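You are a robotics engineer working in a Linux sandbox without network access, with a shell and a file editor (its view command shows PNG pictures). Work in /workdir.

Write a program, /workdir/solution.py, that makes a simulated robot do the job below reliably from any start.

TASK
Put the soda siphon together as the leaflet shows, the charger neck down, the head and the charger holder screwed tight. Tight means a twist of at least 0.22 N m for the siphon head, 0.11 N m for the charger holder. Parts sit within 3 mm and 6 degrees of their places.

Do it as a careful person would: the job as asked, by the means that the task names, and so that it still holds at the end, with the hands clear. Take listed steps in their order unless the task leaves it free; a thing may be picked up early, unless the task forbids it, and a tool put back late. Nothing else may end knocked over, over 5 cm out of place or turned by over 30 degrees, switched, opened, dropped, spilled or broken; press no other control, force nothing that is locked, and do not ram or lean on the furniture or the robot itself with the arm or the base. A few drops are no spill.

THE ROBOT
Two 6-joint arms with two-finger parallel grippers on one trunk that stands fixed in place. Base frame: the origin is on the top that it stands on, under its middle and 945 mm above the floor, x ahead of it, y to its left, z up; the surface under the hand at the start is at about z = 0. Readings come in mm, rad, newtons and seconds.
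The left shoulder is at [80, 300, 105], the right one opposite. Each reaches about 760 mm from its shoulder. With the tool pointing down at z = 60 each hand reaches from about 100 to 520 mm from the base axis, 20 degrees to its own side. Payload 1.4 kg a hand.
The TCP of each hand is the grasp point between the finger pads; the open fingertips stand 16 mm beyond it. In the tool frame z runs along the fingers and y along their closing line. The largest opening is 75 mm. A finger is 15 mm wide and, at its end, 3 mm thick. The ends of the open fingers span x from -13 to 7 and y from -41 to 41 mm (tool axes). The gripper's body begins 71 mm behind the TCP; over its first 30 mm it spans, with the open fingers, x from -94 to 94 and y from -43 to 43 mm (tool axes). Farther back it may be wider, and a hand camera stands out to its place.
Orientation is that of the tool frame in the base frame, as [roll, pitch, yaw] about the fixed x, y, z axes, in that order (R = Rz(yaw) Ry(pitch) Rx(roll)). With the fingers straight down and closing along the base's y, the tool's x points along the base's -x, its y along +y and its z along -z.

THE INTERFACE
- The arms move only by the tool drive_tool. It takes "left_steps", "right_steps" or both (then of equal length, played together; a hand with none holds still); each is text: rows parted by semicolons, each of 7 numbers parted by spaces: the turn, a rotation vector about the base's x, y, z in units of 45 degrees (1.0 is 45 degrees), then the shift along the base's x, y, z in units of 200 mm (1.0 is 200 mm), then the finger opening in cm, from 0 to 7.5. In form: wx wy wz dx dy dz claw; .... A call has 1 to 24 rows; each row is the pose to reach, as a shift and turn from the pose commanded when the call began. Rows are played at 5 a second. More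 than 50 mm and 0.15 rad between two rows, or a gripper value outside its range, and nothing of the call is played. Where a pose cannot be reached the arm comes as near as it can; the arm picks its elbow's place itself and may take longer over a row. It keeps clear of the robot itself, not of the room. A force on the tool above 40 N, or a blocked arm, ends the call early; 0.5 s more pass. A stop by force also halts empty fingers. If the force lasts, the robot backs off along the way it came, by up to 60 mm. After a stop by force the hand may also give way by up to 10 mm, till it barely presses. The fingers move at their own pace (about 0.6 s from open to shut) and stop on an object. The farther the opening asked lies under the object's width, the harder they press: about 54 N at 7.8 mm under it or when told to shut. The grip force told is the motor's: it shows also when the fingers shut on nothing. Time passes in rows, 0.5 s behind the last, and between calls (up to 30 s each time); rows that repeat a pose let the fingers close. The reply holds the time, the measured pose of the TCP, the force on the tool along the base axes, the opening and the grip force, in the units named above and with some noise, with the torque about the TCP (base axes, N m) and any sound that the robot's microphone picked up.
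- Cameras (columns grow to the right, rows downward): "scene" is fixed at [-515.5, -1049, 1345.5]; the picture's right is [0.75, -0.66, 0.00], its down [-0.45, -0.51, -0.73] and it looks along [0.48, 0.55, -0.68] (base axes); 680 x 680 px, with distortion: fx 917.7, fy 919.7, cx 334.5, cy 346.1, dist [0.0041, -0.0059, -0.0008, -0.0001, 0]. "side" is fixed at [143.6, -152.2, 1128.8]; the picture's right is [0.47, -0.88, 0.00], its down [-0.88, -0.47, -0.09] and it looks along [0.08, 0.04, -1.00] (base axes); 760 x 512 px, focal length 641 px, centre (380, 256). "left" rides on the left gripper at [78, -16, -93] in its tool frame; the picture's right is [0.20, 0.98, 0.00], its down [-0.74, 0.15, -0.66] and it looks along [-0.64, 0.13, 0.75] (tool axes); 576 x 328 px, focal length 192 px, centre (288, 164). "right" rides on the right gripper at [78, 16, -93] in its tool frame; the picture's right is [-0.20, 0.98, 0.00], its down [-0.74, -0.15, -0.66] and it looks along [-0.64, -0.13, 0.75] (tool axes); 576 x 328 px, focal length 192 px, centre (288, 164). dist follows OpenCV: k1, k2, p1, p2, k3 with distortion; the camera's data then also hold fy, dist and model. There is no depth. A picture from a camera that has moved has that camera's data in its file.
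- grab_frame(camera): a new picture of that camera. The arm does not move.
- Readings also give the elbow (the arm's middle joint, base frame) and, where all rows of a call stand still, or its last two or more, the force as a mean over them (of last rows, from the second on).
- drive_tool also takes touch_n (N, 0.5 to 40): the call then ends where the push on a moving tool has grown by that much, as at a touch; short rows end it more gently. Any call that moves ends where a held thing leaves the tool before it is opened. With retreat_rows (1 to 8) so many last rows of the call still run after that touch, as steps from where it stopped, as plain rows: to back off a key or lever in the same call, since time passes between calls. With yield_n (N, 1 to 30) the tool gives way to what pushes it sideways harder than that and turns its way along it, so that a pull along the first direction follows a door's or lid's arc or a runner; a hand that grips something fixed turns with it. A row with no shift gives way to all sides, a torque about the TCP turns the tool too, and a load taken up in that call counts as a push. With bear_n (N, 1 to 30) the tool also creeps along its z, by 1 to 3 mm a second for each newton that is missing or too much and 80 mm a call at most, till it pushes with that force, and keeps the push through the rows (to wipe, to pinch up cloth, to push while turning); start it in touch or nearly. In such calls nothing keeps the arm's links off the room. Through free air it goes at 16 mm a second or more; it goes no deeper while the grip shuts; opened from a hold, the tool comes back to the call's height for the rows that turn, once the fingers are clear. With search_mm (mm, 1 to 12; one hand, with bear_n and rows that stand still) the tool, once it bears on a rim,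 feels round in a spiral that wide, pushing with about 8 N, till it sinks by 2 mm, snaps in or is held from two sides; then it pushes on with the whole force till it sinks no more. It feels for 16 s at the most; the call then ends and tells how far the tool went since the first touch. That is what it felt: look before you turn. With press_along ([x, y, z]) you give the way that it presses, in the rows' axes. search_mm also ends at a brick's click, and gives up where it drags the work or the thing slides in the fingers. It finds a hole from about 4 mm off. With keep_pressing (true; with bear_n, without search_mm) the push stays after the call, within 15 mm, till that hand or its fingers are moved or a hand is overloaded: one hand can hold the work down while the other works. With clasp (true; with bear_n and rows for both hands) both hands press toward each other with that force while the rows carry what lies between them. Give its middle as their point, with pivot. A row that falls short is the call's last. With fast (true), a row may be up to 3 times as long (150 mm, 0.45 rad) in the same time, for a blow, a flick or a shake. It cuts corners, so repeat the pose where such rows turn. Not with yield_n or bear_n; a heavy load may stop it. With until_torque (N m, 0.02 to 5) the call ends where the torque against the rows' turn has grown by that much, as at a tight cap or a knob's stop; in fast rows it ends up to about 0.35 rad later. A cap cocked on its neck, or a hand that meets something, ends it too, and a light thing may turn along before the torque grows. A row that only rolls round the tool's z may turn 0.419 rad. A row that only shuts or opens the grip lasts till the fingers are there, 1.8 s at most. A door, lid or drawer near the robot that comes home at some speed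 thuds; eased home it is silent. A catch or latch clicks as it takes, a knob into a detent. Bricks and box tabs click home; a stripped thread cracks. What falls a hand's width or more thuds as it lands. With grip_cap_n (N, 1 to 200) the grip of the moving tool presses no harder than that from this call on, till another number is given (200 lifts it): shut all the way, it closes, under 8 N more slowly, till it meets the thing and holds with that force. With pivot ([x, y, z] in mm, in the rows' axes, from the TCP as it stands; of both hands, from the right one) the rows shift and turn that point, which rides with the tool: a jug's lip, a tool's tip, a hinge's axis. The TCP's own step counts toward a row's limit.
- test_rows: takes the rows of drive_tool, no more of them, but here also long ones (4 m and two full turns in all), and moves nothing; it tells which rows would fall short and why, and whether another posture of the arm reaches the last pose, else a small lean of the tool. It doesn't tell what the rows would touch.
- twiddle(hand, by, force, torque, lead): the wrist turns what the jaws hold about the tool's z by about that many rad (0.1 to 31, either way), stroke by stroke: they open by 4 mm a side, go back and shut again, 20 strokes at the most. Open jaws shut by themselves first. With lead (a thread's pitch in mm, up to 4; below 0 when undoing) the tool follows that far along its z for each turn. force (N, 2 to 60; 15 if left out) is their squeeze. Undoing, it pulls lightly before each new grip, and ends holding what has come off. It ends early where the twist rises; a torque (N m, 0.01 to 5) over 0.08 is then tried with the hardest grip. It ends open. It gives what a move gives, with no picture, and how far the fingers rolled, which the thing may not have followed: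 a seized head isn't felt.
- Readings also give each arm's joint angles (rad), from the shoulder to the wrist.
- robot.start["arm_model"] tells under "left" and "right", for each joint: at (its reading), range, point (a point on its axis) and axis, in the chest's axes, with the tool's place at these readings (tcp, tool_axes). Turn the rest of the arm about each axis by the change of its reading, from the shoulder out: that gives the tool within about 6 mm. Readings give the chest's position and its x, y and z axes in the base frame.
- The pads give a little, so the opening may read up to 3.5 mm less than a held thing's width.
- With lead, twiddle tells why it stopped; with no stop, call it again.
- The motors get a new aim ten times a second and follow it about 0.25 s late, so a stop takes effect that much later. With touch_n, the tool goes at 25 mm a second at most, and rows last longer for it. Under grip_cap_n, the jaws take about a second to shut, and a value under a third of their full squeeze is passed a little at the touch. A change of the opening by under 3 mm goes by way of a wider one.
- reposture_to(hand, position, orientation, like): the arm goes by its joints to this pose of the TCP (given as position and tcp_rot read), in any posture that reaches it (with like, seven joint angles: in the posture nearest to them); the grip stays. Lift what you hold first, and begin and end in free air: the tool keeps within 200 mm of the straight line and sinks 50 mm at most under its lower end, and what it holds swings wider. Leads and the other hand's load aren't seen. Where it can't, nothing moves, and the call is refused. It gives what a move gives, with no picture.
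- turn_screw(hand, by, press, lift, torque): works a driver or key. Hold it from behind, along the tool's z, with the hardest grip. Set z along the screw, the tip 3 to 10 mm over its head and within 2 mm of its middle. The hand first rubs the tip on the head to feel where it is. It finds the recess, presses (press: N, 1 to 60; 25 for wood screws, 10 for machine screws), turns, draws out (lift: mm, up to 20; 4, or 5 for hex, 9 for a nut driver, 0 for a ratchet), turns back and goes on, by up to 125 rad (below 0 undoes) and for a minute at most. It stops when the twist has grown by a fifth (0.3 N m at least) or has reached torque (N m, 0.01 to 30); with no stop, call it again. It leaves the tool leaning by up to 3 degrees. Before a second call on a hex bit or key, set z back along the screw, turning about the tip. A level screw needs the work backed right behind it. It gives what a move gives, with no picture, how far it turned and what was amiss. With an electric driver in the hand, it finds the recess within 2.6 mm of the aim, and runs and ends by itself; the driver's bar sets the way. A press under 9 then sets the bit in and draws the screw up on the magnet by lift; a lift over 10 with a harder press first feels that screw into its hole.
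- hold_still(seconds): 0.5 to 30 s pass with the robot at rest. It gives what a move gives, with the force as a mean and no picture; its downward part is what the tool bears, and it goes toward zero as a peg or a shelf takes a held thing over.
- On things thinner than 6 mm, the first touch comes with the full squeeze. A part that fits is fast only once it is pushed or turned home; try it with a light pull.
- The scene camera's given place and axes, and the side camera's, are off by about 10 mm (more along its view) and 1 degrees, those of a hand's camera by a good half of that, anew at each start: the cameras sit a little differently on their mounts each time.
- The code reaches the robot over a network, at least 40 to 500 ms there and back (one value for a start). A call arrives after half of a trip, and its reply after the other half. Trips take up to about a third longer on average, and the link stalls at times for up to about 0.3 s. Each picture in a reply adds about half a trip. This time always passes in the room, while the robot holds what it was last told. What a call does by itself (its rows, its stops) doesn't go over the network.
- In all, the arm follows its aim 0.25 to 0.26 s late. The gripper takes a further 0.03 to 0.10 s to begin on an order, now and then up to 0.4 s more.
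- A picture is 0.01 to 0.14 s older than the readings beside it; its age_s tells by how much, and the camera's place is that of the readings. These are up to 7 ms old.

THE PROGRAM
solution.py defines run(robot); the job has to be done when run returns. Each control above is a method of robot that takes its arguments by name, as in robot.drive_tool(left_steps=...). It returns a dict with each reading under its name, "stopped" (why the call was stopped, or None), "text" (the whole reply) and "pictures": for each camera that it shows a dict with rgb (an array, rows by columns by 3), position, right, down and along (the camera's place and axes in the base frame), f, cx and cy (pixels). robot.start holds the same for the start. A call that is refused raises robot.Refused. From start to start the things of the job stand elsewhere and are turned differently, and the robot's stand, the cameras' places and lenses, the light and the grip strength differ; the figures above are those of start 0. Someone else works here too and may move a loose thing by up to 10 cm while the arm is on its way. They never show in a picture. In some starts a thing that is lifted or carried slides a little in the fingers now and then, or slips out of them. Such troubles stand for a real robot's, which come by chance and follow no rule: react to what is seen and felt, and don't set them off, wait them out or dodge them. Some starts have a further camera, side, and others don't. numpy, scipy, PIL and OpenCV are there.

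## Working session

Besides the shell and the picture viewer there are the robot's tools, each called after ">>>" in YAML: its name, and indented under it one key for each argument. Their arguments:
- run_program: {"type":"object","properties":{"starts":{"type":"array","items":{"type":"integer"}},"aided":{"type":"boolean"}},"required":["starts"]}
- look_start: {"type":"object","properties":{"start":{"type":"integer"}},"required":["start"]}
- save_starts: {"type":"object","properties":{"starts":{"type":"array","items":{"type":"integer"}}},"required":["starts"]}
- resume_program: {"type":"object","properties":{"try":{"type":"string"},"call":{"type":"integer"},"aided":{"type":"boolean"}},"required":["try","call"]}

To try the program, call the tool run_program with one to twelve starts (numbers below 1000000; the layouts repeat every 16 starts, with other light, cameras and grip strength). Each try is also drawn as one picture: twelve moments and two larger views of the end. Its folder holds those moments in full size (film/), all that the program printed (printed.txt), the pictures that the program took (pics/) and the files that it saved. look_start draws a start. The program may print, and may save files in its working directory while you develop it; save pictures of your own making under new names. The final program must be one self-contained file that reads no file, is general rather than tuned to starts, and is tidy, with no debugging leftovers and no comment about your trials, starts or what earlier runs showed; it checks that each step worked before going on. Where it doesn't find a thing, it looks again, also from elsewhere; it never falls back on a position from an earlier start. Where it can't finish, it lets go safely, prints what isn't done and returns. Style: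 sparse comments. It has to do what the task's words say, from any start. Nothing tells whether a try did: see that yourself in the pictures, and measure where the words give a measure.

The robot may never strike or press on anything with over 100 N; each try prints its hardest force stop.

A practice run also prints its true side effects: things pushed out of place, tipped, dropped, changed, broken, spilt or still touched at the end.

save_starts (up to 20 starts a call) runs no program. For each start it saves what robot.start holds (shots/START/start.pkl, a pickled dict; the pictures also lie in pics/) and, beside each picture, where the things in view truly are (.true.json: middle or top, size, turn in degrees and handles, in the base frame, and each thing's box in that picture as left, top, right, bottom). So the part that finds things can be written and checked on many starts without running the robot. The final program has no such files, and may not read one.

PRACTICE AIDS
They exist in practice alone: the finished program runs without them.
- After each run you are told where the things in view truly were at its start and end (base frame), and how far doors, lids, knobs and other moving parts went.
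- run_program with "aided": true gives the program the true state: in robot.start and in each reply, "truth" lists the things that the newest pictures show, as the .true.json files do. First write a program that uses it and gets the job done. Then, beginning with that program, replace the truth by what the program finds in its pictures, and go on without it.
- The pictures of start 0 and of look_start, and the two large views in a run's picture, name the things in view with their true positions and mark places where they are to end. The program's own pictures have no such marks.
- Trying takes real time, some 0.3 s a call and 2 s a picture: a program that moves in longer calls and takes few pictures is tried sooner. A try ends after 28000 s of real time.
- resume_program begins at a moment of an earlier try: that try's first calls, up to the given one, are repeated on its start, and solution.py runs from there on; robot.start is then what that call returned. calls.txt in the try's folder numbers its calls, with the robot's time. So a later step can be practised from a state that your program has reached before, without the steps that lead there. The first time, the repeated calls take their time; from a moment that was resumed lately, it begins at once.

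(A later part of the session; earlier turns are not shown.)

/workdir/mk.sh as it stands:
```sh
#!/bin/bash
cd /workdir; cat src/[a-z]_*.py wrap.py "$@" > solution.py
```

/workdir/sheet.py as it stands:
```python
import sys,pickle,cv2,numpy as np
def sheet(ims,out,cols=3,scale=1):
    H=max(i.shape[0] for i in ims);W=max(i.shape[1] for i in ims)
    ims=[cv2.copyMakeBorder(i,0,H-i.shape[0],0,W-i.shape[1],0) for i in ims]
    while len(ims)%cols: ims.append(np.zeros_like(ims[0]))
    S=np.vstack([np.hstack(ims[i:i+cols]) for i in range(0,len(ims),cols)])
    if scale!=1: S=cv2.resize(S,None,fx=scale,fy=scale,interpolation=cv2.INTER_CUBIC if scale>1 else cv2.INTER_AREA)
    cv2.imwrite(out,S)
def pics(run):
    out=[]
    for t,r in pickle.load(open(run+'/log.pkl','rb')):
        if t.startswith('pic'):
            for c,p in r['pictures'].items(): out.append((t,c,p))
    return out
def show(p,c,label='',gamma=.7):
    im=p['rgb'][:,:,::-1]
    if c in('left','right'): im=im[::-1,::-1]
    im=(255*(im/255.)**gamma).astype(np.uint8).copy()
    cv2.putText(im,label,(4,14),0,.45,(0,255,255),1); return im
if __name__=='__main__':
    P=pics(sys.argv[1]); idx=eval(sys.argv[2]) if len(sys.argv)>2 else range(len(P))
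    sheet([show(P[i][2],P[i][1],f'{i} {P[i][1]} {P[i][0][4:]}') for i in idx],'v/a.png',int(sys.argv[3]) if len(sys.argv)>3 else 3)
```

```bash
cd /workdir && cat > ovs.py <<'EOF'
import sys,glob,cv2
from sheet import sheet
run=sys.argv[1]; F=sorted(glob.glob(f'runs/{run}/ov/*.png')); lo,hi=(int(x) for x in sys.argv[2].split('-')) if '-' in sys.argv[2] else (0,0)
ids=[int(x) for x in sys.argv[2].split(',')] if not hi else None
F=[f for f in F if (lo<=int(f[-8:-4])<=hi if hi else int(f[-8:-4]) in ids)][:16]
crop=len(sys.argv)>3
ims=[cv2.imread(f) for f in F]
if crop:
    for im in ims: im[40:58,168:408]=im[:18,:240]
    ims=[im[40:,168:408] for im in ims]
sheet(ims,'v/a.png',4 if crop else 3,1.7 if crop else 1)
EOF
cut -c1-210 runs/006_start9/dev.txt | sed -n 9,75p; python3 ovs.py 006_start9 12-46
```

```text
[6 12s]    see l head True q0.61 n93 shift [-1.6  0.4  0.1] rot [-2.1  0.5  0. ] est [131.5 -57.8  32. ] [0.  0.1] true [132.0, -58.0, 32.0] 0 104.0
[6 12s]    see l charger True q0.73 n42 shift [ 2.4 -1.  -1.9] rot [-0.9  0.8 -0. ] est [314.4 139.9  68.2] [0.7 0.7] true [314.0, 140.0, 68.0] 0 -119.0
[6 12s]    see l holder False q0.98 n19 shift [ 1.2 -0.1  0.9] rot [-0.3  0.3 -0. ] est [ 349.  -144.    32.5] [0. 0.] true [349.0, -144.0, 33.0] 0 3.0
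[7 15s] drive l 9 d [ 37.7 196.8 118.3] w54  P [278.3 331.5 292.3] F [ 0.6 -0.5 -0.1] T [0.02, 0.05, 0.03] g 75.1 0.0  left joints allow a turn about the tool's z of: [2.094, -2.443]
[8 18s] drive r 11 d [  -9.   234.4 -123.8] w64  P [269.6 -96.4 180.2] F [ 0.3 -1.2  1.4] T [0.04, 0.02, 0.05] g 75.0 0.1  right joints allow a turn about the tool's z of: [2.443, -1.745]
[9 21s]    see r bottle True q0.78 n210 shift [-2.3  8.1  7. ] rot [ 2.6 -0.2  0. ] est [317.7  21.2  89.9] [0.1 0.1] true [317.0, 21.0, 90.0] 0 40.0
[9 21s]    see r sleeve True q0.68 n68 shift [-1.1  1.  -1.2] rot [ 0.4 -0.3  0. ] est [142.6 108.9  29.5] [-0.2 -0.3] true [143.0, 109.0, 30.0] 0 -176.0
[9 21s]    see r riser False q0.00 n0 shift [-2.4  3.3  2.1] rot [ 2.   5.2 -2. ] est [338.5 184.5  91.1] [-0.7  0.4] true [339.0, 183.0, 91.0] 0 -119.0
[9 21s]    see r head False q0.00 n0 shift [ 4.7  3.8 -0.3] rot [-0.  0. -0.] est [131.5 -57.8  32. ] [0.  0.1] true [132.0, -58.0, 32.0] 0 104.0
[9 21s]    see r charger False q0.00 n0 shift [ 7.  -6.3 -0.5] rot [0. 0. 0.] est [314.5 139.8  68.2] [0.7 0.7] true [314.0, 140.0, 68.0] 0 -119.0
[9 21s]    see r holder True q0.85 n67 shift [-0.7 -1.8  0.7] rot [ 0.3  0.4 -0. ] est [ 349.1 -144.9   32.5] [ 0. -0.] true [349.0, -144.0, 33.0] 0 3.0
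[10 25s] drive r 12 d [  11.1 -229.5  123.3] w63  P [ 281.3 -324.3  300.1] F [1.1 0.5 2.8] T [-0.01, 0.04, 0.03] g 75.0 0.1  right joints allow a turn about the tool's z of: [2.443, -2.094]
[10 25s] grasp -48.0 29.999999999999996 27.160879186500054 0.5261828967261022
[11 28s] drive l 13 d [-150.8 -203.5 -173.9] w49  P [129.8 127.4 124.4] F [ 1.2 -0.4  1.3] T [0.02, 0.05, -0.04] g 75.1 0.0  left joints allow a turn about the tool's z of: [2.618, -1.745]
[12 30s]    see l sleeve True q0.70 n124 shift [3.1 3.1 1.4] rot [-1.   0.5 -0. ] est [143.3 109.9  29.5] [0.1 0.4] true [143.0, 109.0, 30.0] 0 -176.0
[13 31s] drive l 4 d [ 12.3  -9.  -51.4] w1  P [141.2 117.5  72.8] F [-1.   1.1  0.1] T [0.05, -0.04, 0.04] g 75.1 0.0  left joints allow a turn about the tool's z of: [0.175, -1.745]
[14 32s]    see l sleeve False q0.09 n172 shift [-6.3  0.7  1.5] rot [ 0.4 -1.2  0. ] est [143.3 109.9  29.5] [0.1 0.4] true [124.0, 48.0, 14.0] 84 165.0
[15 33s] drive l 2 d [  5.1  -3.8 -18.9] w0  P [145.9 115.1  53.1] F [ 0.2 -1.   1.8] T [0.0, -0.01, 0.04] g 75.1 0.1  left joints allow a turn about the tool's z of: [0.175, -1.745]
[16 35s]    see l sleeve False q0.15 n186 shift [-1.1 -3.4  1.3] rot [-0.2  1.  -0. ] est [143.3 109.9  29.5] [0.1 0.4] true [124.0, 48.0, 14.0] 84 165.0
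[17 36s] drive l 1 d [ 0.1 -1.2  0.7] w0  P [145.6 113.8  52.8] F [ 0.5 -0.2  0.6] T [0.03, 0.01, -0.01] g 75.1 0.1  left joints allow a turn about the tool's z of: [0.175, -1.745]
[18 37s]    see l sleeve False q0.16 n192 shift [4.3 5.8 2.4] rot [ 1.4  1.1 -0. ] est [143.3 109.9  29.5] [0.1 0.4] true [124.0, 48.0, 14.0] 84 165.0
[19 40s] drive l 2 d [0. 0. 0.] w0 {'grip_cap_n': 15} P [145.9 113.1  52.2] F [-0.8 -0.1 -0.3] T [0.01, -0.01, 0.02] g 0.0 0.2  left joints allow a turn about the tool's z of: [0.175, -1.745]
[20 41s] drive l 2 d [0. 0. 0.] w0  P [145.9 113.1  52.2] F [-0.1  0.2 -0.8] T [0.05, 0.03, 0.01] g 0.0 0.0  left joints allow a turn about the tool's z of: [0.175, -1.745]
[20 41s] in hand [-0.5  0.4 -1.7] [-0.5  0.  -0.9]
[21 43s]    see l sleeve False q0.09 n106 shift [-1.6 -0.7  3. ] rot [-0.5  0.5 -0. ] est [143.  109.7  29.5] [-0.   0.3] true [124.0, 48.0, 14.0] 84 165.0
[22 44s] drive l 4 d [ 0.1 -0.2 40. ] w0  P [146.6 113.8  89.8] F [ 1.8 -0.4 -0.7] T [-0.01, 0.02, 0.01] g 0.0 0.0  left joints allow a turn about the tool's z of: [2.793, -1.745]
[23 45s]    see l sleeve False q0.14 n116 shift [ 3.1  3.6 -2.3] rot [-0.  0. -0.] est [143.2 111.   67. ] [0.1 0. ] true [124.0, 48.0, 14.0] 84 165.0
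[23 45s] over -45.0 0.23932862059983862
[24 49s] drive l 11 d [176.7 -87.8 167.1] w3  P [321.4  25.8 259. ] F [-1.9  2.  -2.9] T [-0.01, -0.02, -0.02] g 0.0 0.0  left joints allow a turn about the tool's z of: [2.094, -2.094]
[25 51s]    see l sleeve False q0.32 n102 shift [ 0.3 -1.5  0.7] rot [-1.7  1.7 -0. ] est [317.1  21.6 237.2] [-0.3  0.5] true [124.0, 48.0, 14.0] 84 165.0
[25 51s]    see l bottle True q0.65 n81 shift [-2.8 -0.7  1.6] rot [-0.7  0.3  0. ] est [317.9  21.4  89.9] [0.1 0.1] true [317.0, 21.0, 90.0] 0 40.0
[26 54s] drive r 10 d [ -21.2  255.8 -101.5] w50  P [259.7 -70.2 201.8] F [1.2 0.2 1.7] T [-0.06, 0.03, 0.03] g 75.0 0.1  right joints allow a turn about the tool's z of: [2.094, -2.094]
[27 56s]    see r bottle True q0.75 n176 shift [0.5 1.2 1.3] rot [ 0.5 -0.2 -0. ] est [317.9  21.3  89.9] [0.1 0.1] true [317.0, 21.0, 90.0] 0 40.0
[27 56s]    see r sleeve False q0.29 n104 shift [-0.  -5.1 -1. ] rot [ 0.7 -0.1  0. ] est [319.6  22.1 235.8] [-0.5  0.1] true [124.0, 48.0, 14.0] 84 165.0
[28 57s] drive l 3 d [ -1.4  -0.6 -16.4] w1  P [321.7  24.3 241.3] F [ 0.7 -1.6  1.1] T [0.02, 0.02, 0.01] g 0.0 0.1  left joints allow a turn about the tool's z of: [2.094, -2.094]
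[29 59s]    see l sleeve False q0.39 n139 shift [-4.3  1.5 -6. ] rot [ 3.9  0.7 -0. ] est [319.4  20.8 217.8] [ 0.2 -0.3] true [124.0, 48.0, 14.0] 84 165.0
[29 59s]    see l bottle True q0.71 n80 shift [-0.7  0.6  0.5] rot [-0.1  0.2 -0. ] est [317.9  21.4  89.9] [0.1 0.1] true [317.0, 21.0, 90.0] 0 40.0
[30 61s]    see r bottle True q0.73 n185 shift [-0.4 -0.1 -0.6] rot [ 0.3 -0.1 -0. ] est [317.9  21.3  89.9] [0.1 0.1] true [317.0, 21.0, 90.0] 0 40.0
[30 61s]    see r sleeve False q0.26 n104 shift [-3.2 -1.3  1.3] rot [ 2.7  1.  -0. ] est [319.9  20.3 217.5] [ 0.1 -0.4] true [124.0, 48.0, 14.0] 84 165.0
[30 61s] OFFSET [ 1.8 -1.   8.1] [ 0.1 -0.4]
[31 62s] drive l 1 d [-1.9  1.3 -4.1] w0  P [319.8  26.6 237.6] F [ 1.9 -2.6  2.5] T [0.02, -0.05, 0.01] g 0.0 0.0  left joints allow a turn about the tool's z of: [2.094, -2.094]
[32 64s]    see l sleeve False q0.36 n127 shift [-1.9  0.3 -3.5] rot [-0.  -0.6 -0. ] est [318.1  22.2 213.8] [ 0.1 -0.3] true [124.0, 48.0, 14.0] 84 165.0
[32 64s]    see l bottle True q0.77 n85 shift [-0.1 -0.   0.5] rot [-0.   0.2 -0. ] est [317.9  21.3  89.9] [0.1 0.1] true [317.0, 21.0, 90.0] 0 40.0
[33 66s]    see r bottle True q0.74 n185 shift [ 0.   0.1 -0.1] rot [ 0.2 -0.1 -0. ] est [317.9  21.3  89.9] [0.1 0. ] true [317.0, 21.0, 90.0] 0 40.0
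[33 67s]    see r sleeve False q0.29 n99 shift [ 3.7 -2.2 -1.9] rot [0.4 2.5 0. ] est [318.1  22.2 213.5] [ 0.1 -0.3] true [124.0, 48.0, 14.0] 84 165.0
[33 67s] OFFSET [0.1 0.9 4.1] [ 0.1 -0.3]
[34 67s] drive l 1 d [-0.1 -0.6 -0.1] w0  P [319.5  25.8 237.2] F [0.6 0.  0.5] T [0.01, 0.03, -0.02] g 0.0 0.0  left joints allow a turn about the tool's z of: [2.094, -2.094]
[35 69s]    see l sleeve False q0.34 n119 shift [-2.6  2.2 -0.2] rot [0.6 3.6 0. ] est [317.6  21.3 213.3] [-0.1 -0.1] true [124.0, 48.0, 14.0] 84 165.0
[35 69s]    see l bottle True q0.77 n85 shift [-0.3 -0.8 -0.1] rot [-0.1  0.2  0. ] est [317.9  21.3  89.9] [0.1 0.1] true [317.0, 21.0, 90.0] 0 40.0
[36 71s]    see r bottle True q0.76 n183 shift [ 0.1 -0.   0.8] rot [ 0.2 -0.1 -0. ] est [317.9  21.3  89.9] [0.1 0. ] true [317.0, 21.0, 90.0] 0 40.0
[36 71s]    see r sleeve False q0.26 n100 shift [ 0.   1.1 -0.9] rot [ 0.5 -1.  -0. ] est [317.7  21.8 213.4] [-0.1 -0.2] true [124.0, 48.0, 14.0] 84 165.0
[36 71s] OFFSET [-0.3  0.5  4. ] [-0.1 -0.2]
[37 72s] drive l 2 d [  0.3  -0.3 -14.1] w0  P [320.2  24.5 223.6] F [ 0.8 -0.4  1.5] T [0.0, 0.0, -0.01] g 0.0 0.1  left joints allow a turn about the tool's z of: [2.094, -2.094]
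[38 74s]    see l sleeve False q0.35 n96 shift [-4.   1.5 -1.1] rot [-1.7 -3.3 -0. ] est [318.2  20.6 199.4] [-0.  0.] true [124.0, 48.0, 14.0] 84 165.0
[38 74s]    see l bottle True q0.82 n105 shift [-0.9  0.2  0.2] rot [-0.1  0.2  0. ] est [317.9  21.3  89.9] [0.1 0.1] true [317.0, 21.0, 90.0] 0 40.0
[39 76s]    see r bottle True q0.74 n177 shift [0.3 0.  0.3] rot [ 0.3 -0.2 -0. ] est [317.9  21.3  89.9] [0.1 0.1] true [317.0, 21.0, 90.0] 0 40.0
[39 76s]    see r sleeve False q0.20 n81 shift [ 2.6 -2.2  4.6] rot [-1.9 -1.4  0. ] est [318.8  20.5 199.4] [-0.1  0.1] true [124.0, 48.0, 14.0] 84 165.0
[39 76s] OFFSET [ 0.7 -0.9  0. ] [-0.1  0.1]
[40 78s] drive l 4 d [ -0.9   0.9 -28.1] w0  P [319.1  25.9 195.9] F [-0.1 -0.7  0.5] T [0.03, 0.02, -0.01] g 0.0 0.1  left joints allow a turn about the tool's z of: [2.094, -2.094]
[41 79s]    see l sleeve True q0.54 n33 shift [-1.2 -1.9  3.1] rot [ 1.  -0.4  0. ] est [318.1  20.  174.4] [-0.1 -0.1] true [124.0, 48.0, 14.0] 84 165.0
[41 80s]    see l bottle True q0.77 n132 shift [0.8 0.4 0.5] rot [-0.2  0.1  0. ] est [317.8  21.3  89.9] [ 0. -0.] true [317.0, 21.0, 90.0] 0 40.0
[42 81s]    see r bottle True q0.76 n178 shift [ 0.9 -0.2 -0.5] rot [ 0.2 -0.  -0. ] est [317.8  21.3  89.9] [ 0. -0.] true [317.0, 21.0, 90.0] 0 40.0
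[42 82s]    see r sleeve False q0.49 n51 shift [ 4.6 -4.8  1.7] rot [-1.5 -1.3 -0. ] est [317.5  19.5 173.8] [-0.2 -0.3] true [124.0, 48.0, 14.0] 84 165.0
[42 82s] OFFSET [-0.5 -1.9  2.3] [-0.2 -0.3]
[43 83s] drive l 2 d [0. 0. 0.] w0  P [319.5  26.3 195.7] F [ 1.5 -0.6  1.2] T [0.03, 0.02, 0.0] g 49.4 0.1  left joints allow a turn about the tool's z of: [2.094, -2.094]
[44 83s] drive l 2 d [-14.3  13.9  34.6] w0  P [306.3  40.1 227.8] F [-0.8 -0.3 -1.5] T [-0.03, -0.07, -0.03] g 49.4 0.1  left joints allow a turn about the tool's z of: [2.094, -2.094]
[45 85s]    see l bottle True q0.82 n116 shift [-0.7 -0.3 -0.4] rot [0.1 0.2 0. ] est [317.8  21.3  89.9] [ 0. -0.] true [317.0, 21.0, 90.0] 0 40.0
```

View /workdir/v/a.png

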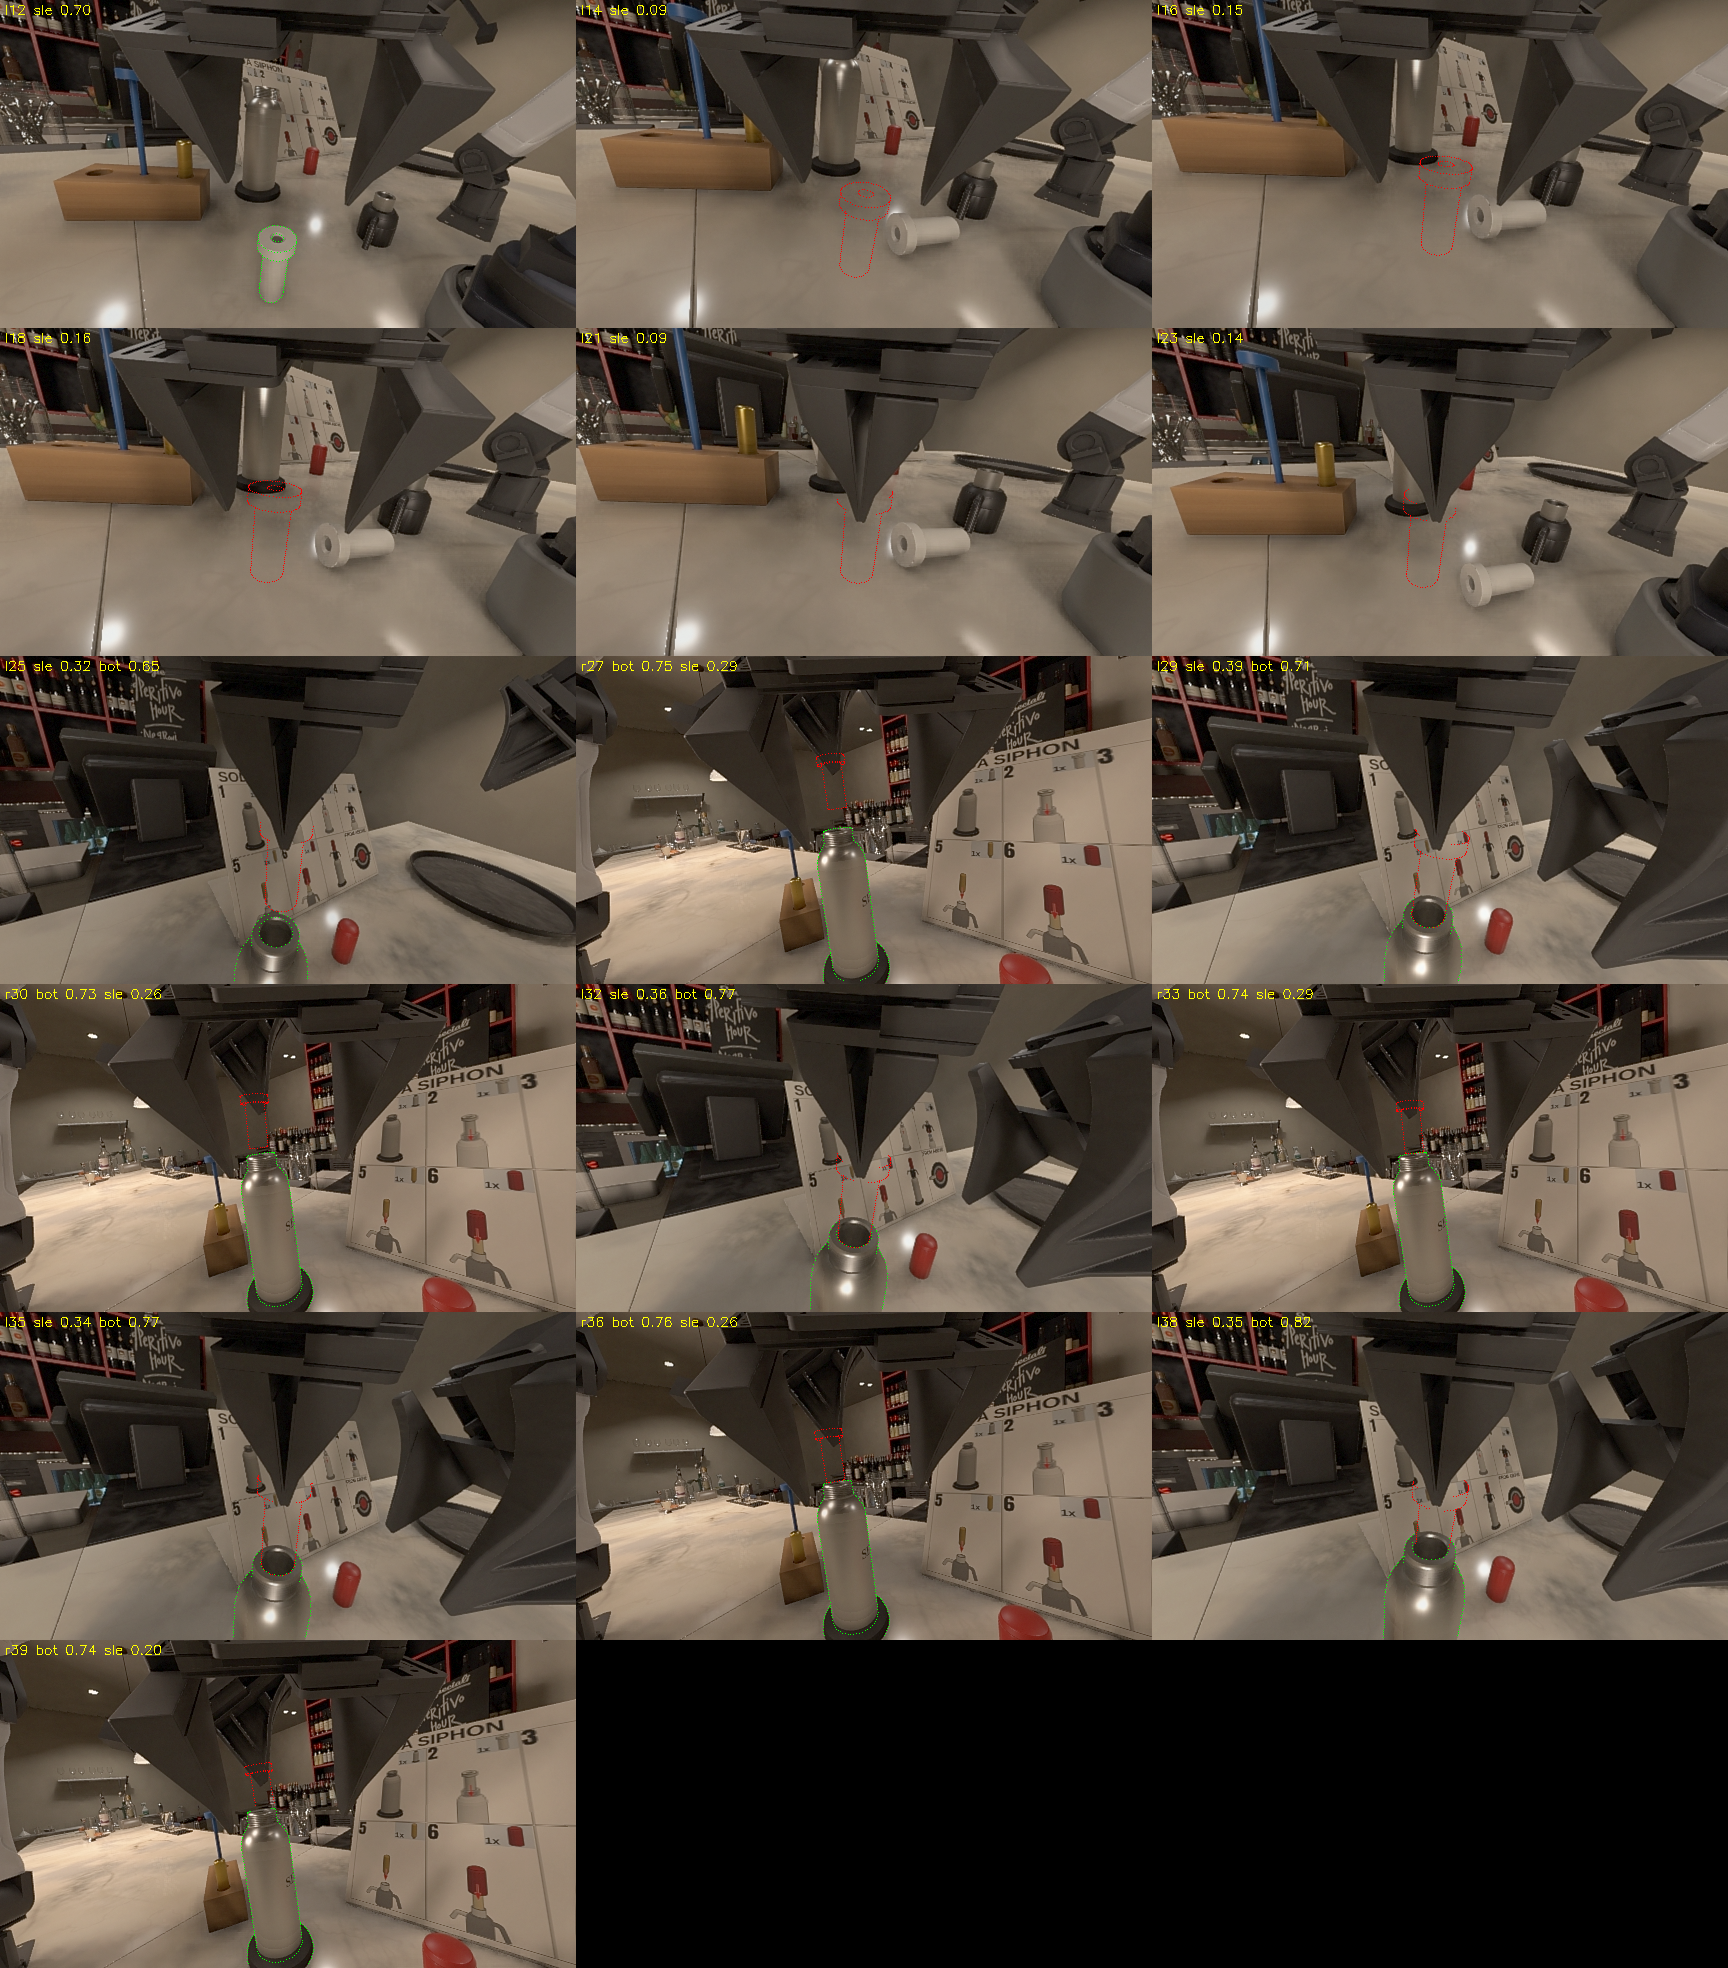

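```bash
cd /workdir && sed -i "s/snd=\[l for l in rep\['text'\].split('\\\\n') if not l.startswith(('left_','right_','time_s','chest','truth'))\]/snd=[l for l in rep['text'].split('\\\\n') if not l.startswith(('left_','right_','time_s','chest','truth','left joints allow','right joints allow'))]/" wrap.py && grep -n "snd=" wrap.py && ./mk.sh x1.py; cut -c1-210 runs/006_start9/dev.txt | sed -n 78,130p; python3 ovs.py 006_start9 50-90 c
```

```text
18:                snd=[l for l in rep['text'].split('\n') if not l.startswith(('left_','right_','time_s','chest','truth','left joints allow','right joints allow'))]
[46 87s]    see r sleeve False q0.38 n55 shift [ -3.6   3.3 -11.8] rot [0.5 0.5 0. ] est [317.5  19.5 173.8] [-0.2 -0.3] true [124.0, 48.0, 14.0] 84 165.0
[47 89s] TRUE ('sleeve', [124.0, 48.0, 14.0], [-10.0, 37.0], 84, 165.0) ('bottle', [317.0, 21.0, 90.0], [0.0, 180.0], 0, 40.0)
[48 92s] drive r 10 d [  21.8 -255.9  105.3] w50  P [ 281.3 -324.8  304.1] F [ 0.6  0.8 -1.1] T [0.01, -0.01, -0.03] g 75.0 0.1  right joints allow a turn about the tool's z of: [2.443, -2.094]
[48 92s] grasp -24.0 52.0 55.46991942844484 0.7309768484892127
[49 94s] drive l 5 d [ -6.1 163.4  -1.2] w30  P [298.2 201.8 230.6] F [ 0.4 -0.9  1.8] T [0.02, 0.06, 0.02] g 49.4 0.0  left joints allow a turn about the tool's z of: [2.094, -2.269]
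[50 96s]    see l riser True q0.87 n80 shift [ 0.5 -1.5 -2. ] rot [-0.8  0.6 -0. ] est [338.8 184.1  91.1] [-0.5  0.5] true [339.0, 183.0, 91.0] 0 -119.0
[51 97s] drive l 4 d [ 28.2  -9.9 -46.7] w0  P [325.7 194.  185.6] F [0.1 0.1 0.7] T [0.0, 0.03, 0.02] g 49.4 0.2  left joints allow a turn about the tool's z of: [2.094, -2.094]
[52 98s]    see l riser True q0.79 n133 shift [ 1.1 -0.9 -0.9] rot [-0.1 -0.5  0. ] est [339. 184.  91.] [-0.6  0.5] true [339.0, 183.0, 91.0] 0 -119.0
[53 99s] drive l 2 d [ 11.   -7.1 -18.2] w0  P [336.4 187.  166.7] F [-0.6  0.6  1.2] T [0.01, 0.06, 0.0] g 49.4 0.0  left joints allow a turn about the tool's z of: [2.094, -2.094]
[54 101s]    see l riser True q0.73 n164 shift [-2.3 -1.3 -0. ] rot [-0.2 -1.5  0. ] est [338.8 184.   91. ] [-0.8  0.5] true [339.0, 183.0, 91.0] 0 -119.0
[55 102s] drive l 1 d [-0.7 -1.6  0.2] w0  P [336.7 185.5 164.5] F [-0.1  0.4 -0.6] T [-0.01, 0.01, 0.0] g 49.4 0.1  left joints allow a turn about the tool's z of: [2.094, -2.094]
[56 103s]    see l riser True q0.72 n167 shift [ 0.  -0.   0.1] rot [-0.2 -0.7  0. ] est [338.8 184.   91. ] [-0.9  0.6] true [339.0, 183.0, 91.0] 0 -119.0
[57 105s] drive l 2 d [0. 0. 0.] w0 {'grip_cap_n': 20} P [336.9 185.7 164.4] F [ 0.1 -0.1  0.7] T [0.0, -0.04, -0.02] g 27.4 16.3  left joints allow a turn about the tool's z of: [2.094, -2.094]
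[58 105s] drive l 2 d [0. 0. 0.] w0  P [336.7 185.3 164.4] F [-0.1  0.4 -0.1] T [-0.02, -0.01, -0.01] g 27.3 16.2  left joints allow a turn about the tool's z of: [2.094, -2.094]
[58 105s] in hand [-1.7 -0.2 -2.7] [-0.8 -0.  -0.6]
[59 107s]    see l riser True q0.86 n136 shift [ 1.2 -0.6  0.2] rot [-0.5 -3.3  0.1] est [342.2 182.5  91.1] [-3.2  1.5] true [338.0, 183.0, 91.0] 0 -119.0
[60 109s] drive l 7 d [-3.2  1.5 70. ] w0  P [334.1 186.3 233.7] F [-0.9  0.4 -1.3] T [-0.01, -0.01, -0.05] g 27.3 16.6  left joints allow a turn about the tool's z of: [2.094, -2.094]
[61 111s]    see l riser True q0.79 n122 shift [-2.   0.5  0.1] rot [-0.  -0.7  0. ] est [338.1 184.  160. ] [-3.4  1.5] true [336.0, 184.0, 161.0] 1 -119.0
[61 111s] over -45.0 0.7491500613062491
[62 114s] drive l 7 d [ -15.1 -164.    -1. ] w22  P [329.2  31.3 239.6] F [ 0.2  3.4 -0.9] T [0.18, -0.12, -0.06] g 27.5 17.4  left joints allow a turn about the tool's z of: [2.094, -2.094]
[63 116s]    see l riser False q0.83 n127 shift [1.7 2.8 1.1] rot [ 5.  -1.3  0.2] est [330.2  30.3 165.7] [-3.  -1.3] true [328.0, 42.0, 166.0] 12 -141.0
[63 116s]    see l bottle False q0.00 n0 shift [-3.  -1.6 -4.2] rot [ 0. -0. -0.] est [317.8  21.4  24.4] [ 0.1 -0. ] true [315.0, 19.0, 91.0] 2 41.0
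[64 121s] drive r 13 d [   3.1  285.1 -200.5] w50  P [286.1 -40.6 106.3] F [ 0.6 -0.2  0.8] T [-0.02, 0.04, 0.02] g 75.0 0.0  right joints allow a turn about the tool's z of: [2.094, -2.094]
[65 123s]    see r bottle False q0.11 n102 shift [ 7.6 -9.6  8. ] rot [0.2 0.2 0. ] est [317.8  21.4  24.4] [ 0.1 -0. ] true [315.0, 19.0, 91.0] 2 41.0
[65 123s]    see r riser False q0.37 n83 shift [ 9.1 -8.2 10.3] rot [-1.2 -1.3 -0.1] est [330.1  29.9 164.5] [-2.9 -1.5] true [328.0, 42.0, 166.0] 12 -141.0
[66 124s] drive l 3 d [ -8.4  -6.5 -20.4] w3  P [316.5  23.3 214.2] F [1.8 0.4 1. ] T [0.12, -0.03, 0.04] g 27.5 17.4  left joints allow a turn about the tool's z of: [2.269, -1.92]
[67 126s]    see l riser False q0.40 n128 shift [2.2 0.9 2.3] rot [ 1.8 -1.3 -0.1] est [311.5  20.5 140. ] [ 1.6 -0.2] true [307.0, 37.0, 142.0] 15 -142.0
[67 127s]    see l bottle False q0.00 n0 shift [-1.8  2.4 -4.7] rot [ 0. -0. -0.] est [317.8  21.4  24.4] [ 0.1 -0. ] true [309.0, 10.0, 95.0] 8 41.0
[68 128s]    see r bottle False q0.14 n94 shift [-11.3   7.3   5.9] rot [-0.4 -0.5 -0. ] est [317.8  21.4  24.4] [ 0.1 -0. ] true [314.0, 9.0, 95.0] 7 41.0
[68 129s]    see r riser False q0.38 n112 shift [-4.9  3.   5.1] rot [ 1.7  1.8 -0. ] est [311.5  20.5 140. ] [ 1.6 -0.2] true [306.0, 37.0, 142.0] 16 -142.0
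[68 129s] OFFSET [-8.7 -0.6  6.1] [ 1.6 -0.2]
[69 130s] drive l 1 d [ 4.1  1.1 -2.1] w2  P [317.7  24.  210. ] F [-0.3  2.3 -1.4] T [-0.01, -0.01, -0.04] g 27.4 18.2  left joints allow a turn about the tool's z of: [2.094, -1.92]
[70 132s]    see l riser False q0.35 n125 shift [1.3 1.3 1. ] rot [ 1.4 -0.9 -0. ] est [313.3  21.2 135.4] [ 1.2 -0.1] true [300.0, 45.0, 142.0] 24 -145.0
[70 132s]    see l bottle False q0.00 n0 shift [ 3.1 -4.5  0.3] rot [ 0. -0. -0.] est [317.8  21.4  24.4] [ 0.1 -0. ] true [315.0, 15.0, 93.0] 4 41.0
[71 134s]    see r bottle False q0.07 n95 shift [ 0.2 -1.7  7.7] rot [ 0. -0. -0.] est [317.8  21.4  24.4] [ 0.1 -0. ] true [315.0, 15.0, 93.0] 4 41.0
[71 134s]    see r riser False q0.43 n118 shift [-7.7  6.5  1.3] rot [ 0.9  0.9 -0. ] est [313.3  21.2 135.4] [ 1.2 -0.1] true [300.0, 45.0, 142.0] 24 -145.0
[71 134s] OFFSET [-6.3  0.   1.5] [ 1.2 -0.1]
[72 135s] drive l 1 d [3.  0.3 2.5] w1  P [318.2  23.7 210.1] F [ 0.4  1.9 -0.7] T [0.01, 0.03, -0.03] g 27.5 16.9  left joints allow a turn about the tool's z of: [2.094, -1.92]
[73 137s]    see l riser False q0.38 n128 shift [2.3 2.8 1.4] rot [ 2.9 -2.9 -0. ] est [315.   20.8 136.1] [ 0.6 -0.1] true [301.0, 46.0, 142.0] 24 -144.0
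[73 137s]    see l bottle False q0.00 n0 shift [5.5 3.2 2.9] rot [ 0. -0. -0.] est [317.8  21.4  24.4] [ 0.1 -0. ] true [316.0, 16.0, 92.0] 3 42.0
[74 139s]    see r bottle False q0.08 n96 shift [ 0.2 -3.9  9.7] rot [-0.2 -0.2  0. ] est [317.8  21.4  24.4] [ 0.1 -0. ] true [316.0, 16.0, 92.0] 3 42.0
[74 139s]    see r riser False q0.42 n116 shift [-5.  12.6  0.1] rot [ 0.8  2.  -0. ] est [315.   20.8 136.1] [ 0.6 -0.1] true [301.0, 46.0, 142.0] 24 -144.0
[74 139s] OFFSET [-3.8 -0.4  2.2] [ 0.6 -0.1]
[75 141s] drive l 2 d [  1.9   0.8 -12.2] w1  P [321.4  21.7 204.5] F [ 0.9 -0.2  1.9] T [0.1, 0.07, 0.05] g 27.7 18.0  left joints allow a turn about the tool's z of: [2.094, -2.094]
[76 142s]    see l riser False q0.34 n133 shift [2.1 1.8 1.2] rot [0.1 0.  0. ] est [320.5  16.9 130.4] [-1.   1.3] true [304.0, 44.0, 136.0] 24 -145.0
[76 143s]    see l bottle False q0.00 n0 shift [ 3.  -2.1  1.1] rot [ 0. -0. -0.] est [317.8  21.4  24.4] [ 0.1 -0. ] true [317.0, 13.0, 93.0] 5 42.0
[77 145s]    see r bottle False q0.10 n93 shift [ 3.6 -1.8  7.9] rot [ 0.1 -0.1 -0. ] est [317.8  21.4  24.4] [ 0.1 -0. ] true [317.0, 13.0, 93.0] 5 42.0
[77 145s]    see r riser False q0.31 n108 shift [-6.8 11.3  0.3] rot [ 1.7  2.6 -0. ] est [320.5  16.9 130.4] [-1.   1.3] true [304.0, 44.0, 136.0] 24 -145.0
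[77 145s] OFFSET [ 4.  -6.1  6.5] [-1.   1.3]
[78 147s] drive l 6 d [ -1.6   3.  -46.5] w2  P [332.1  11.5 189.4] F [-0.1  1.4  6.9] T [0.06, 0.05, 0.0] g 27.7 17.1  left joints allow a turn about the tool's z of: [2.094, -2.094]
[79 149s]    see l riser False q0.34 n152 shift [2.9 2.6 2.4] rot [ 0.9 -0.5  0.1] est [336.5   0.7 116.6] [-5.1  5.3] true [305.0, 41.0, 130.0] 33 -147.0
[79 149s]    see l bottle False q0.00 n0 shift [-0.2 -4.9  0.2] rot [ 0. -0. -0.] est [317.8  21.4  24.4] [ 0.1 -0. ] true [322.0, 6.0, 96.0] 10 42.0
[80 151s]    see r bottle False q0.08 n98 shift [ 7.8 -1.   6. ] rot [-0.3  0.1  0. ] est [317.8  21.4  24.4] [ 0.1 -0. ] true [322.0, 6.0, 96.0] 10 42.0
```

View /workdir/v/a.png

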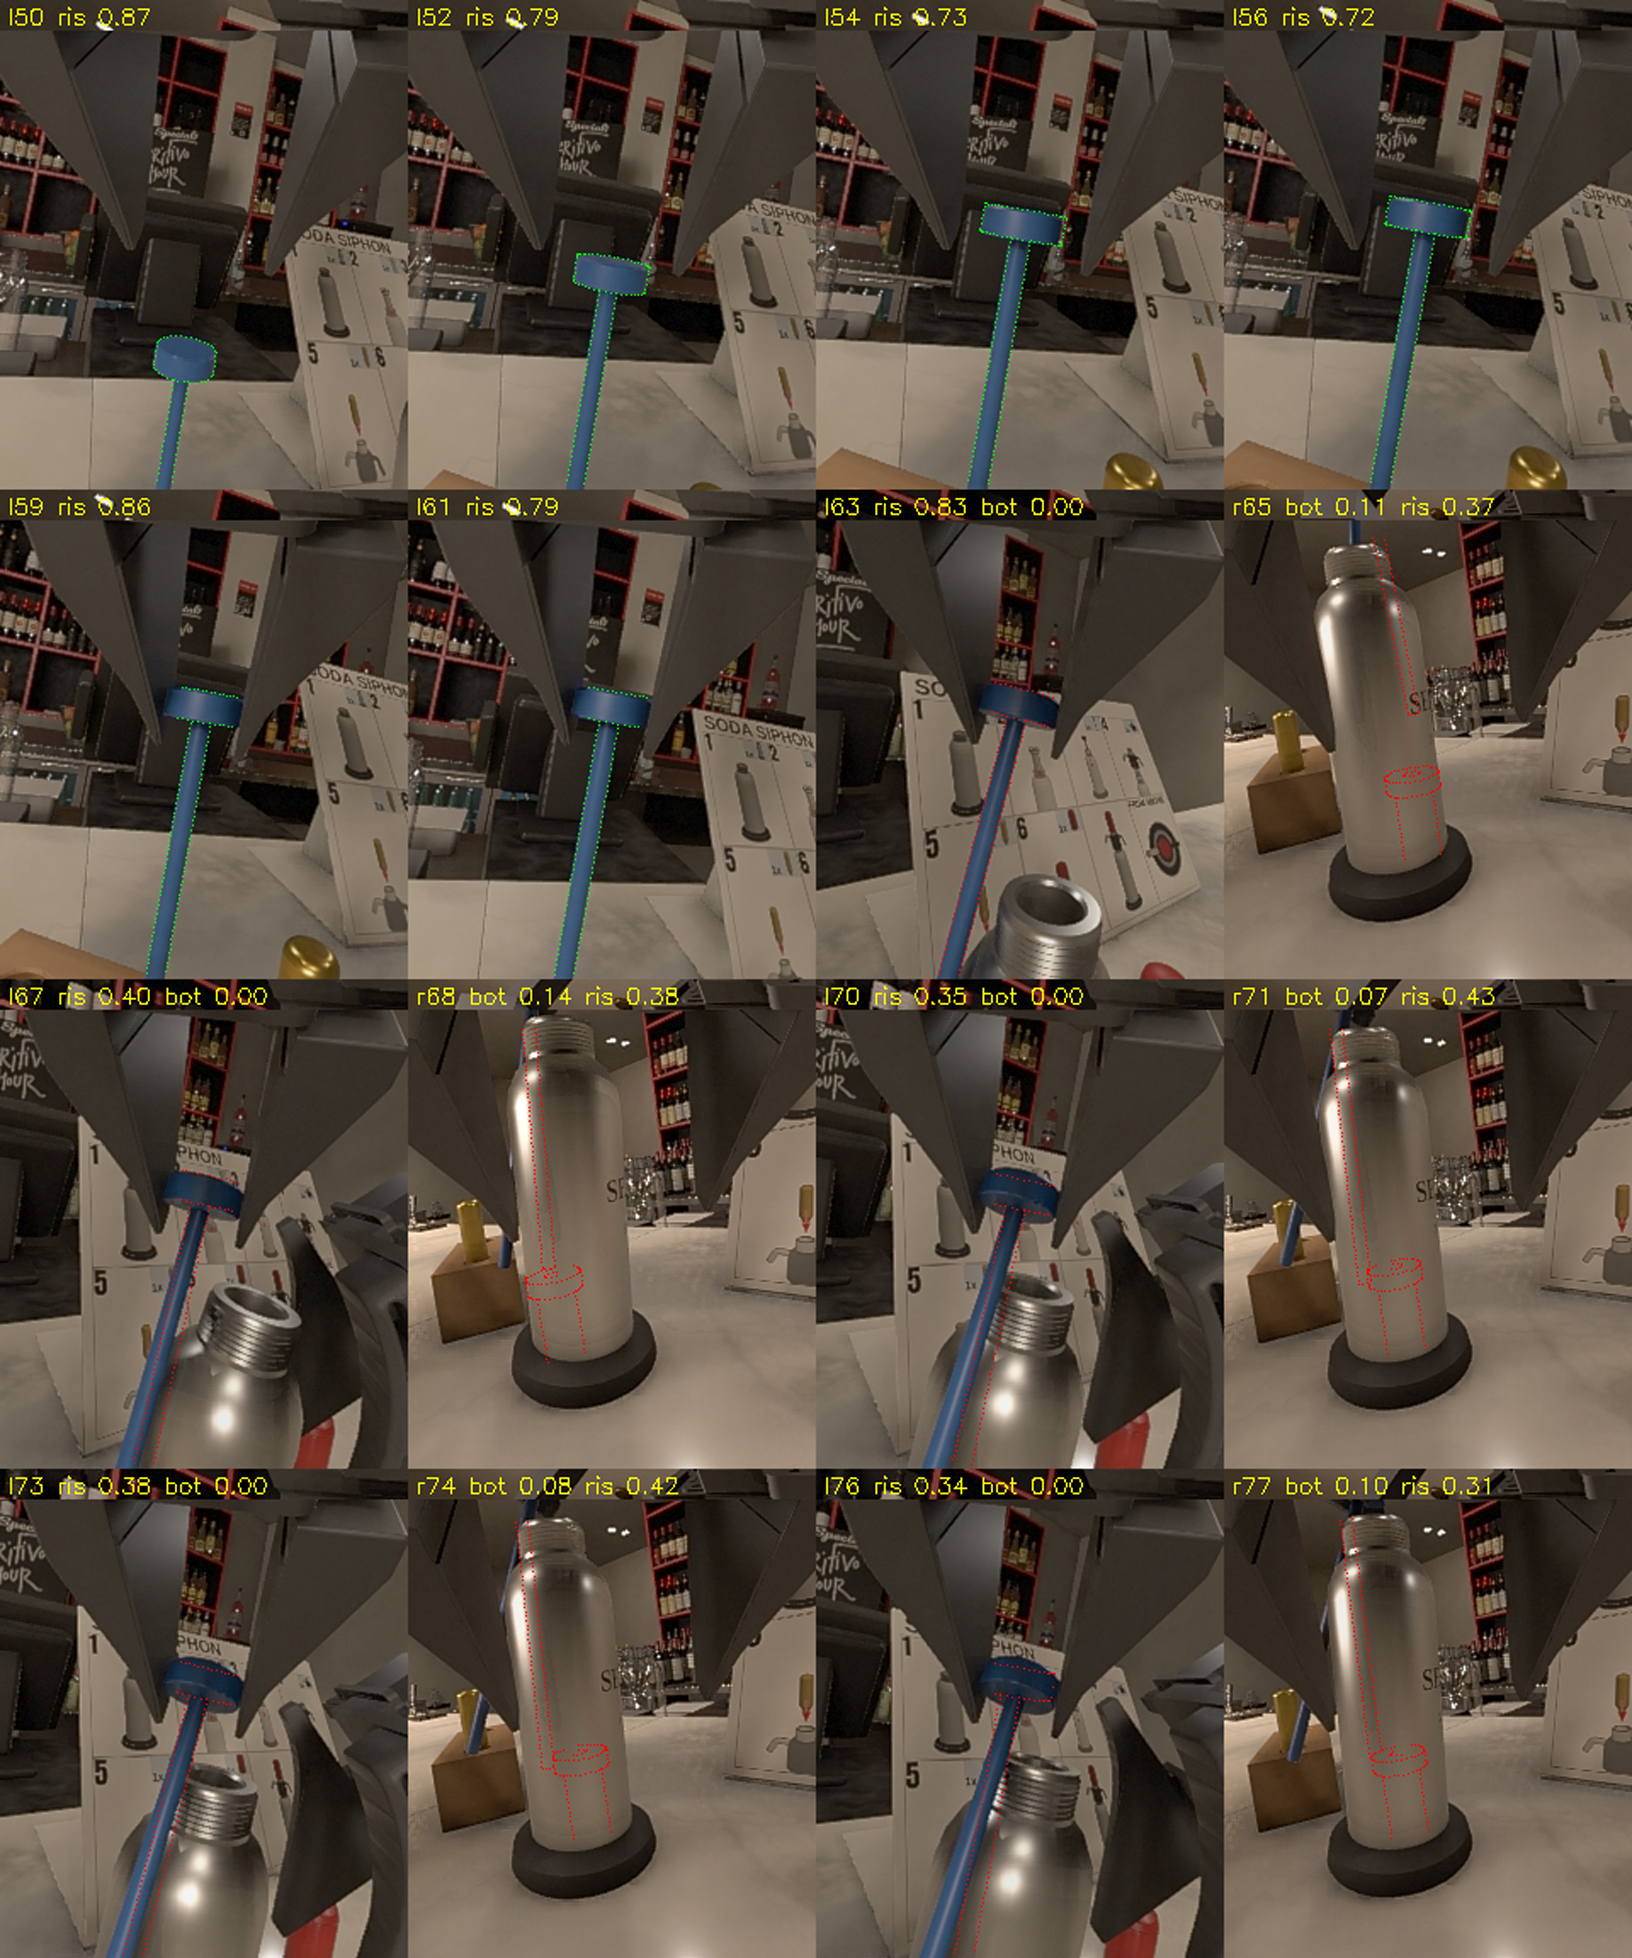

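>>> run_program:
  starts: [25]
  aided: true

```text
start 25: the program ran to its end; ended at 140 s after 93 calls; force stops 0; side effects: none; picture: runs/007_start25/film.png
truly, at the start (base frame, mm): siphon bottle middle [317.0, 21.0, 90.0], turned 40.0 degrees; measuring sleeve middle [143.0, 109.0, 30.0], turned -176.0 degrees; riser tube middle [339.0, 183.0, 91.0], turned -119.0 degrees; gas charger middle [314.0, 140.0, 68.0], turned -119.0 degrees; siphon head middle [132.0, -58.0, 32.0], turned 104.0 degrees; charger holder middle [349.0, -144.0, 33.0], turned 3.0 degrees; parts block middle [339.0, 183.0, 26.0], turned -119.0 degrees; leaflet middle [541.0, -218.0, 133.0], turned -89.0 degrees; round tray middle [270.0, -650.0, 12.0], turned -90.0 degrees; napkin caddy middle [725.0, 415.0, -59.0], turned -90.0 degrees
truly, at the end (base frame, mm): siphon bottle middle [317.0, 21.0, 90.0], turned 40.0 degrees; measuring sleeve middle [317.0, 21.0, 160.0], turned 173.0 degrees; riser tube middle [317.0, 21.0, 114.0], turned -145.0 degrees; gas charger middle [314.0, 140.0, 68.0], turned -119.0 degrees; siphon head middle [132.0, -58.0, 32.0], turned 104.0 degrees; charger holder middle [349.0, -144.0, 33.0], turned 3.0 degrees; parts block middle [339.0, 183.0, 26.0], turned -119.0 degrees; leaflet middle [541.0, -218.0, 133.0], turned -89.0 degrees; round tray middle [270.0, -650.0, 12.0], turned -90.0 degrees
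```

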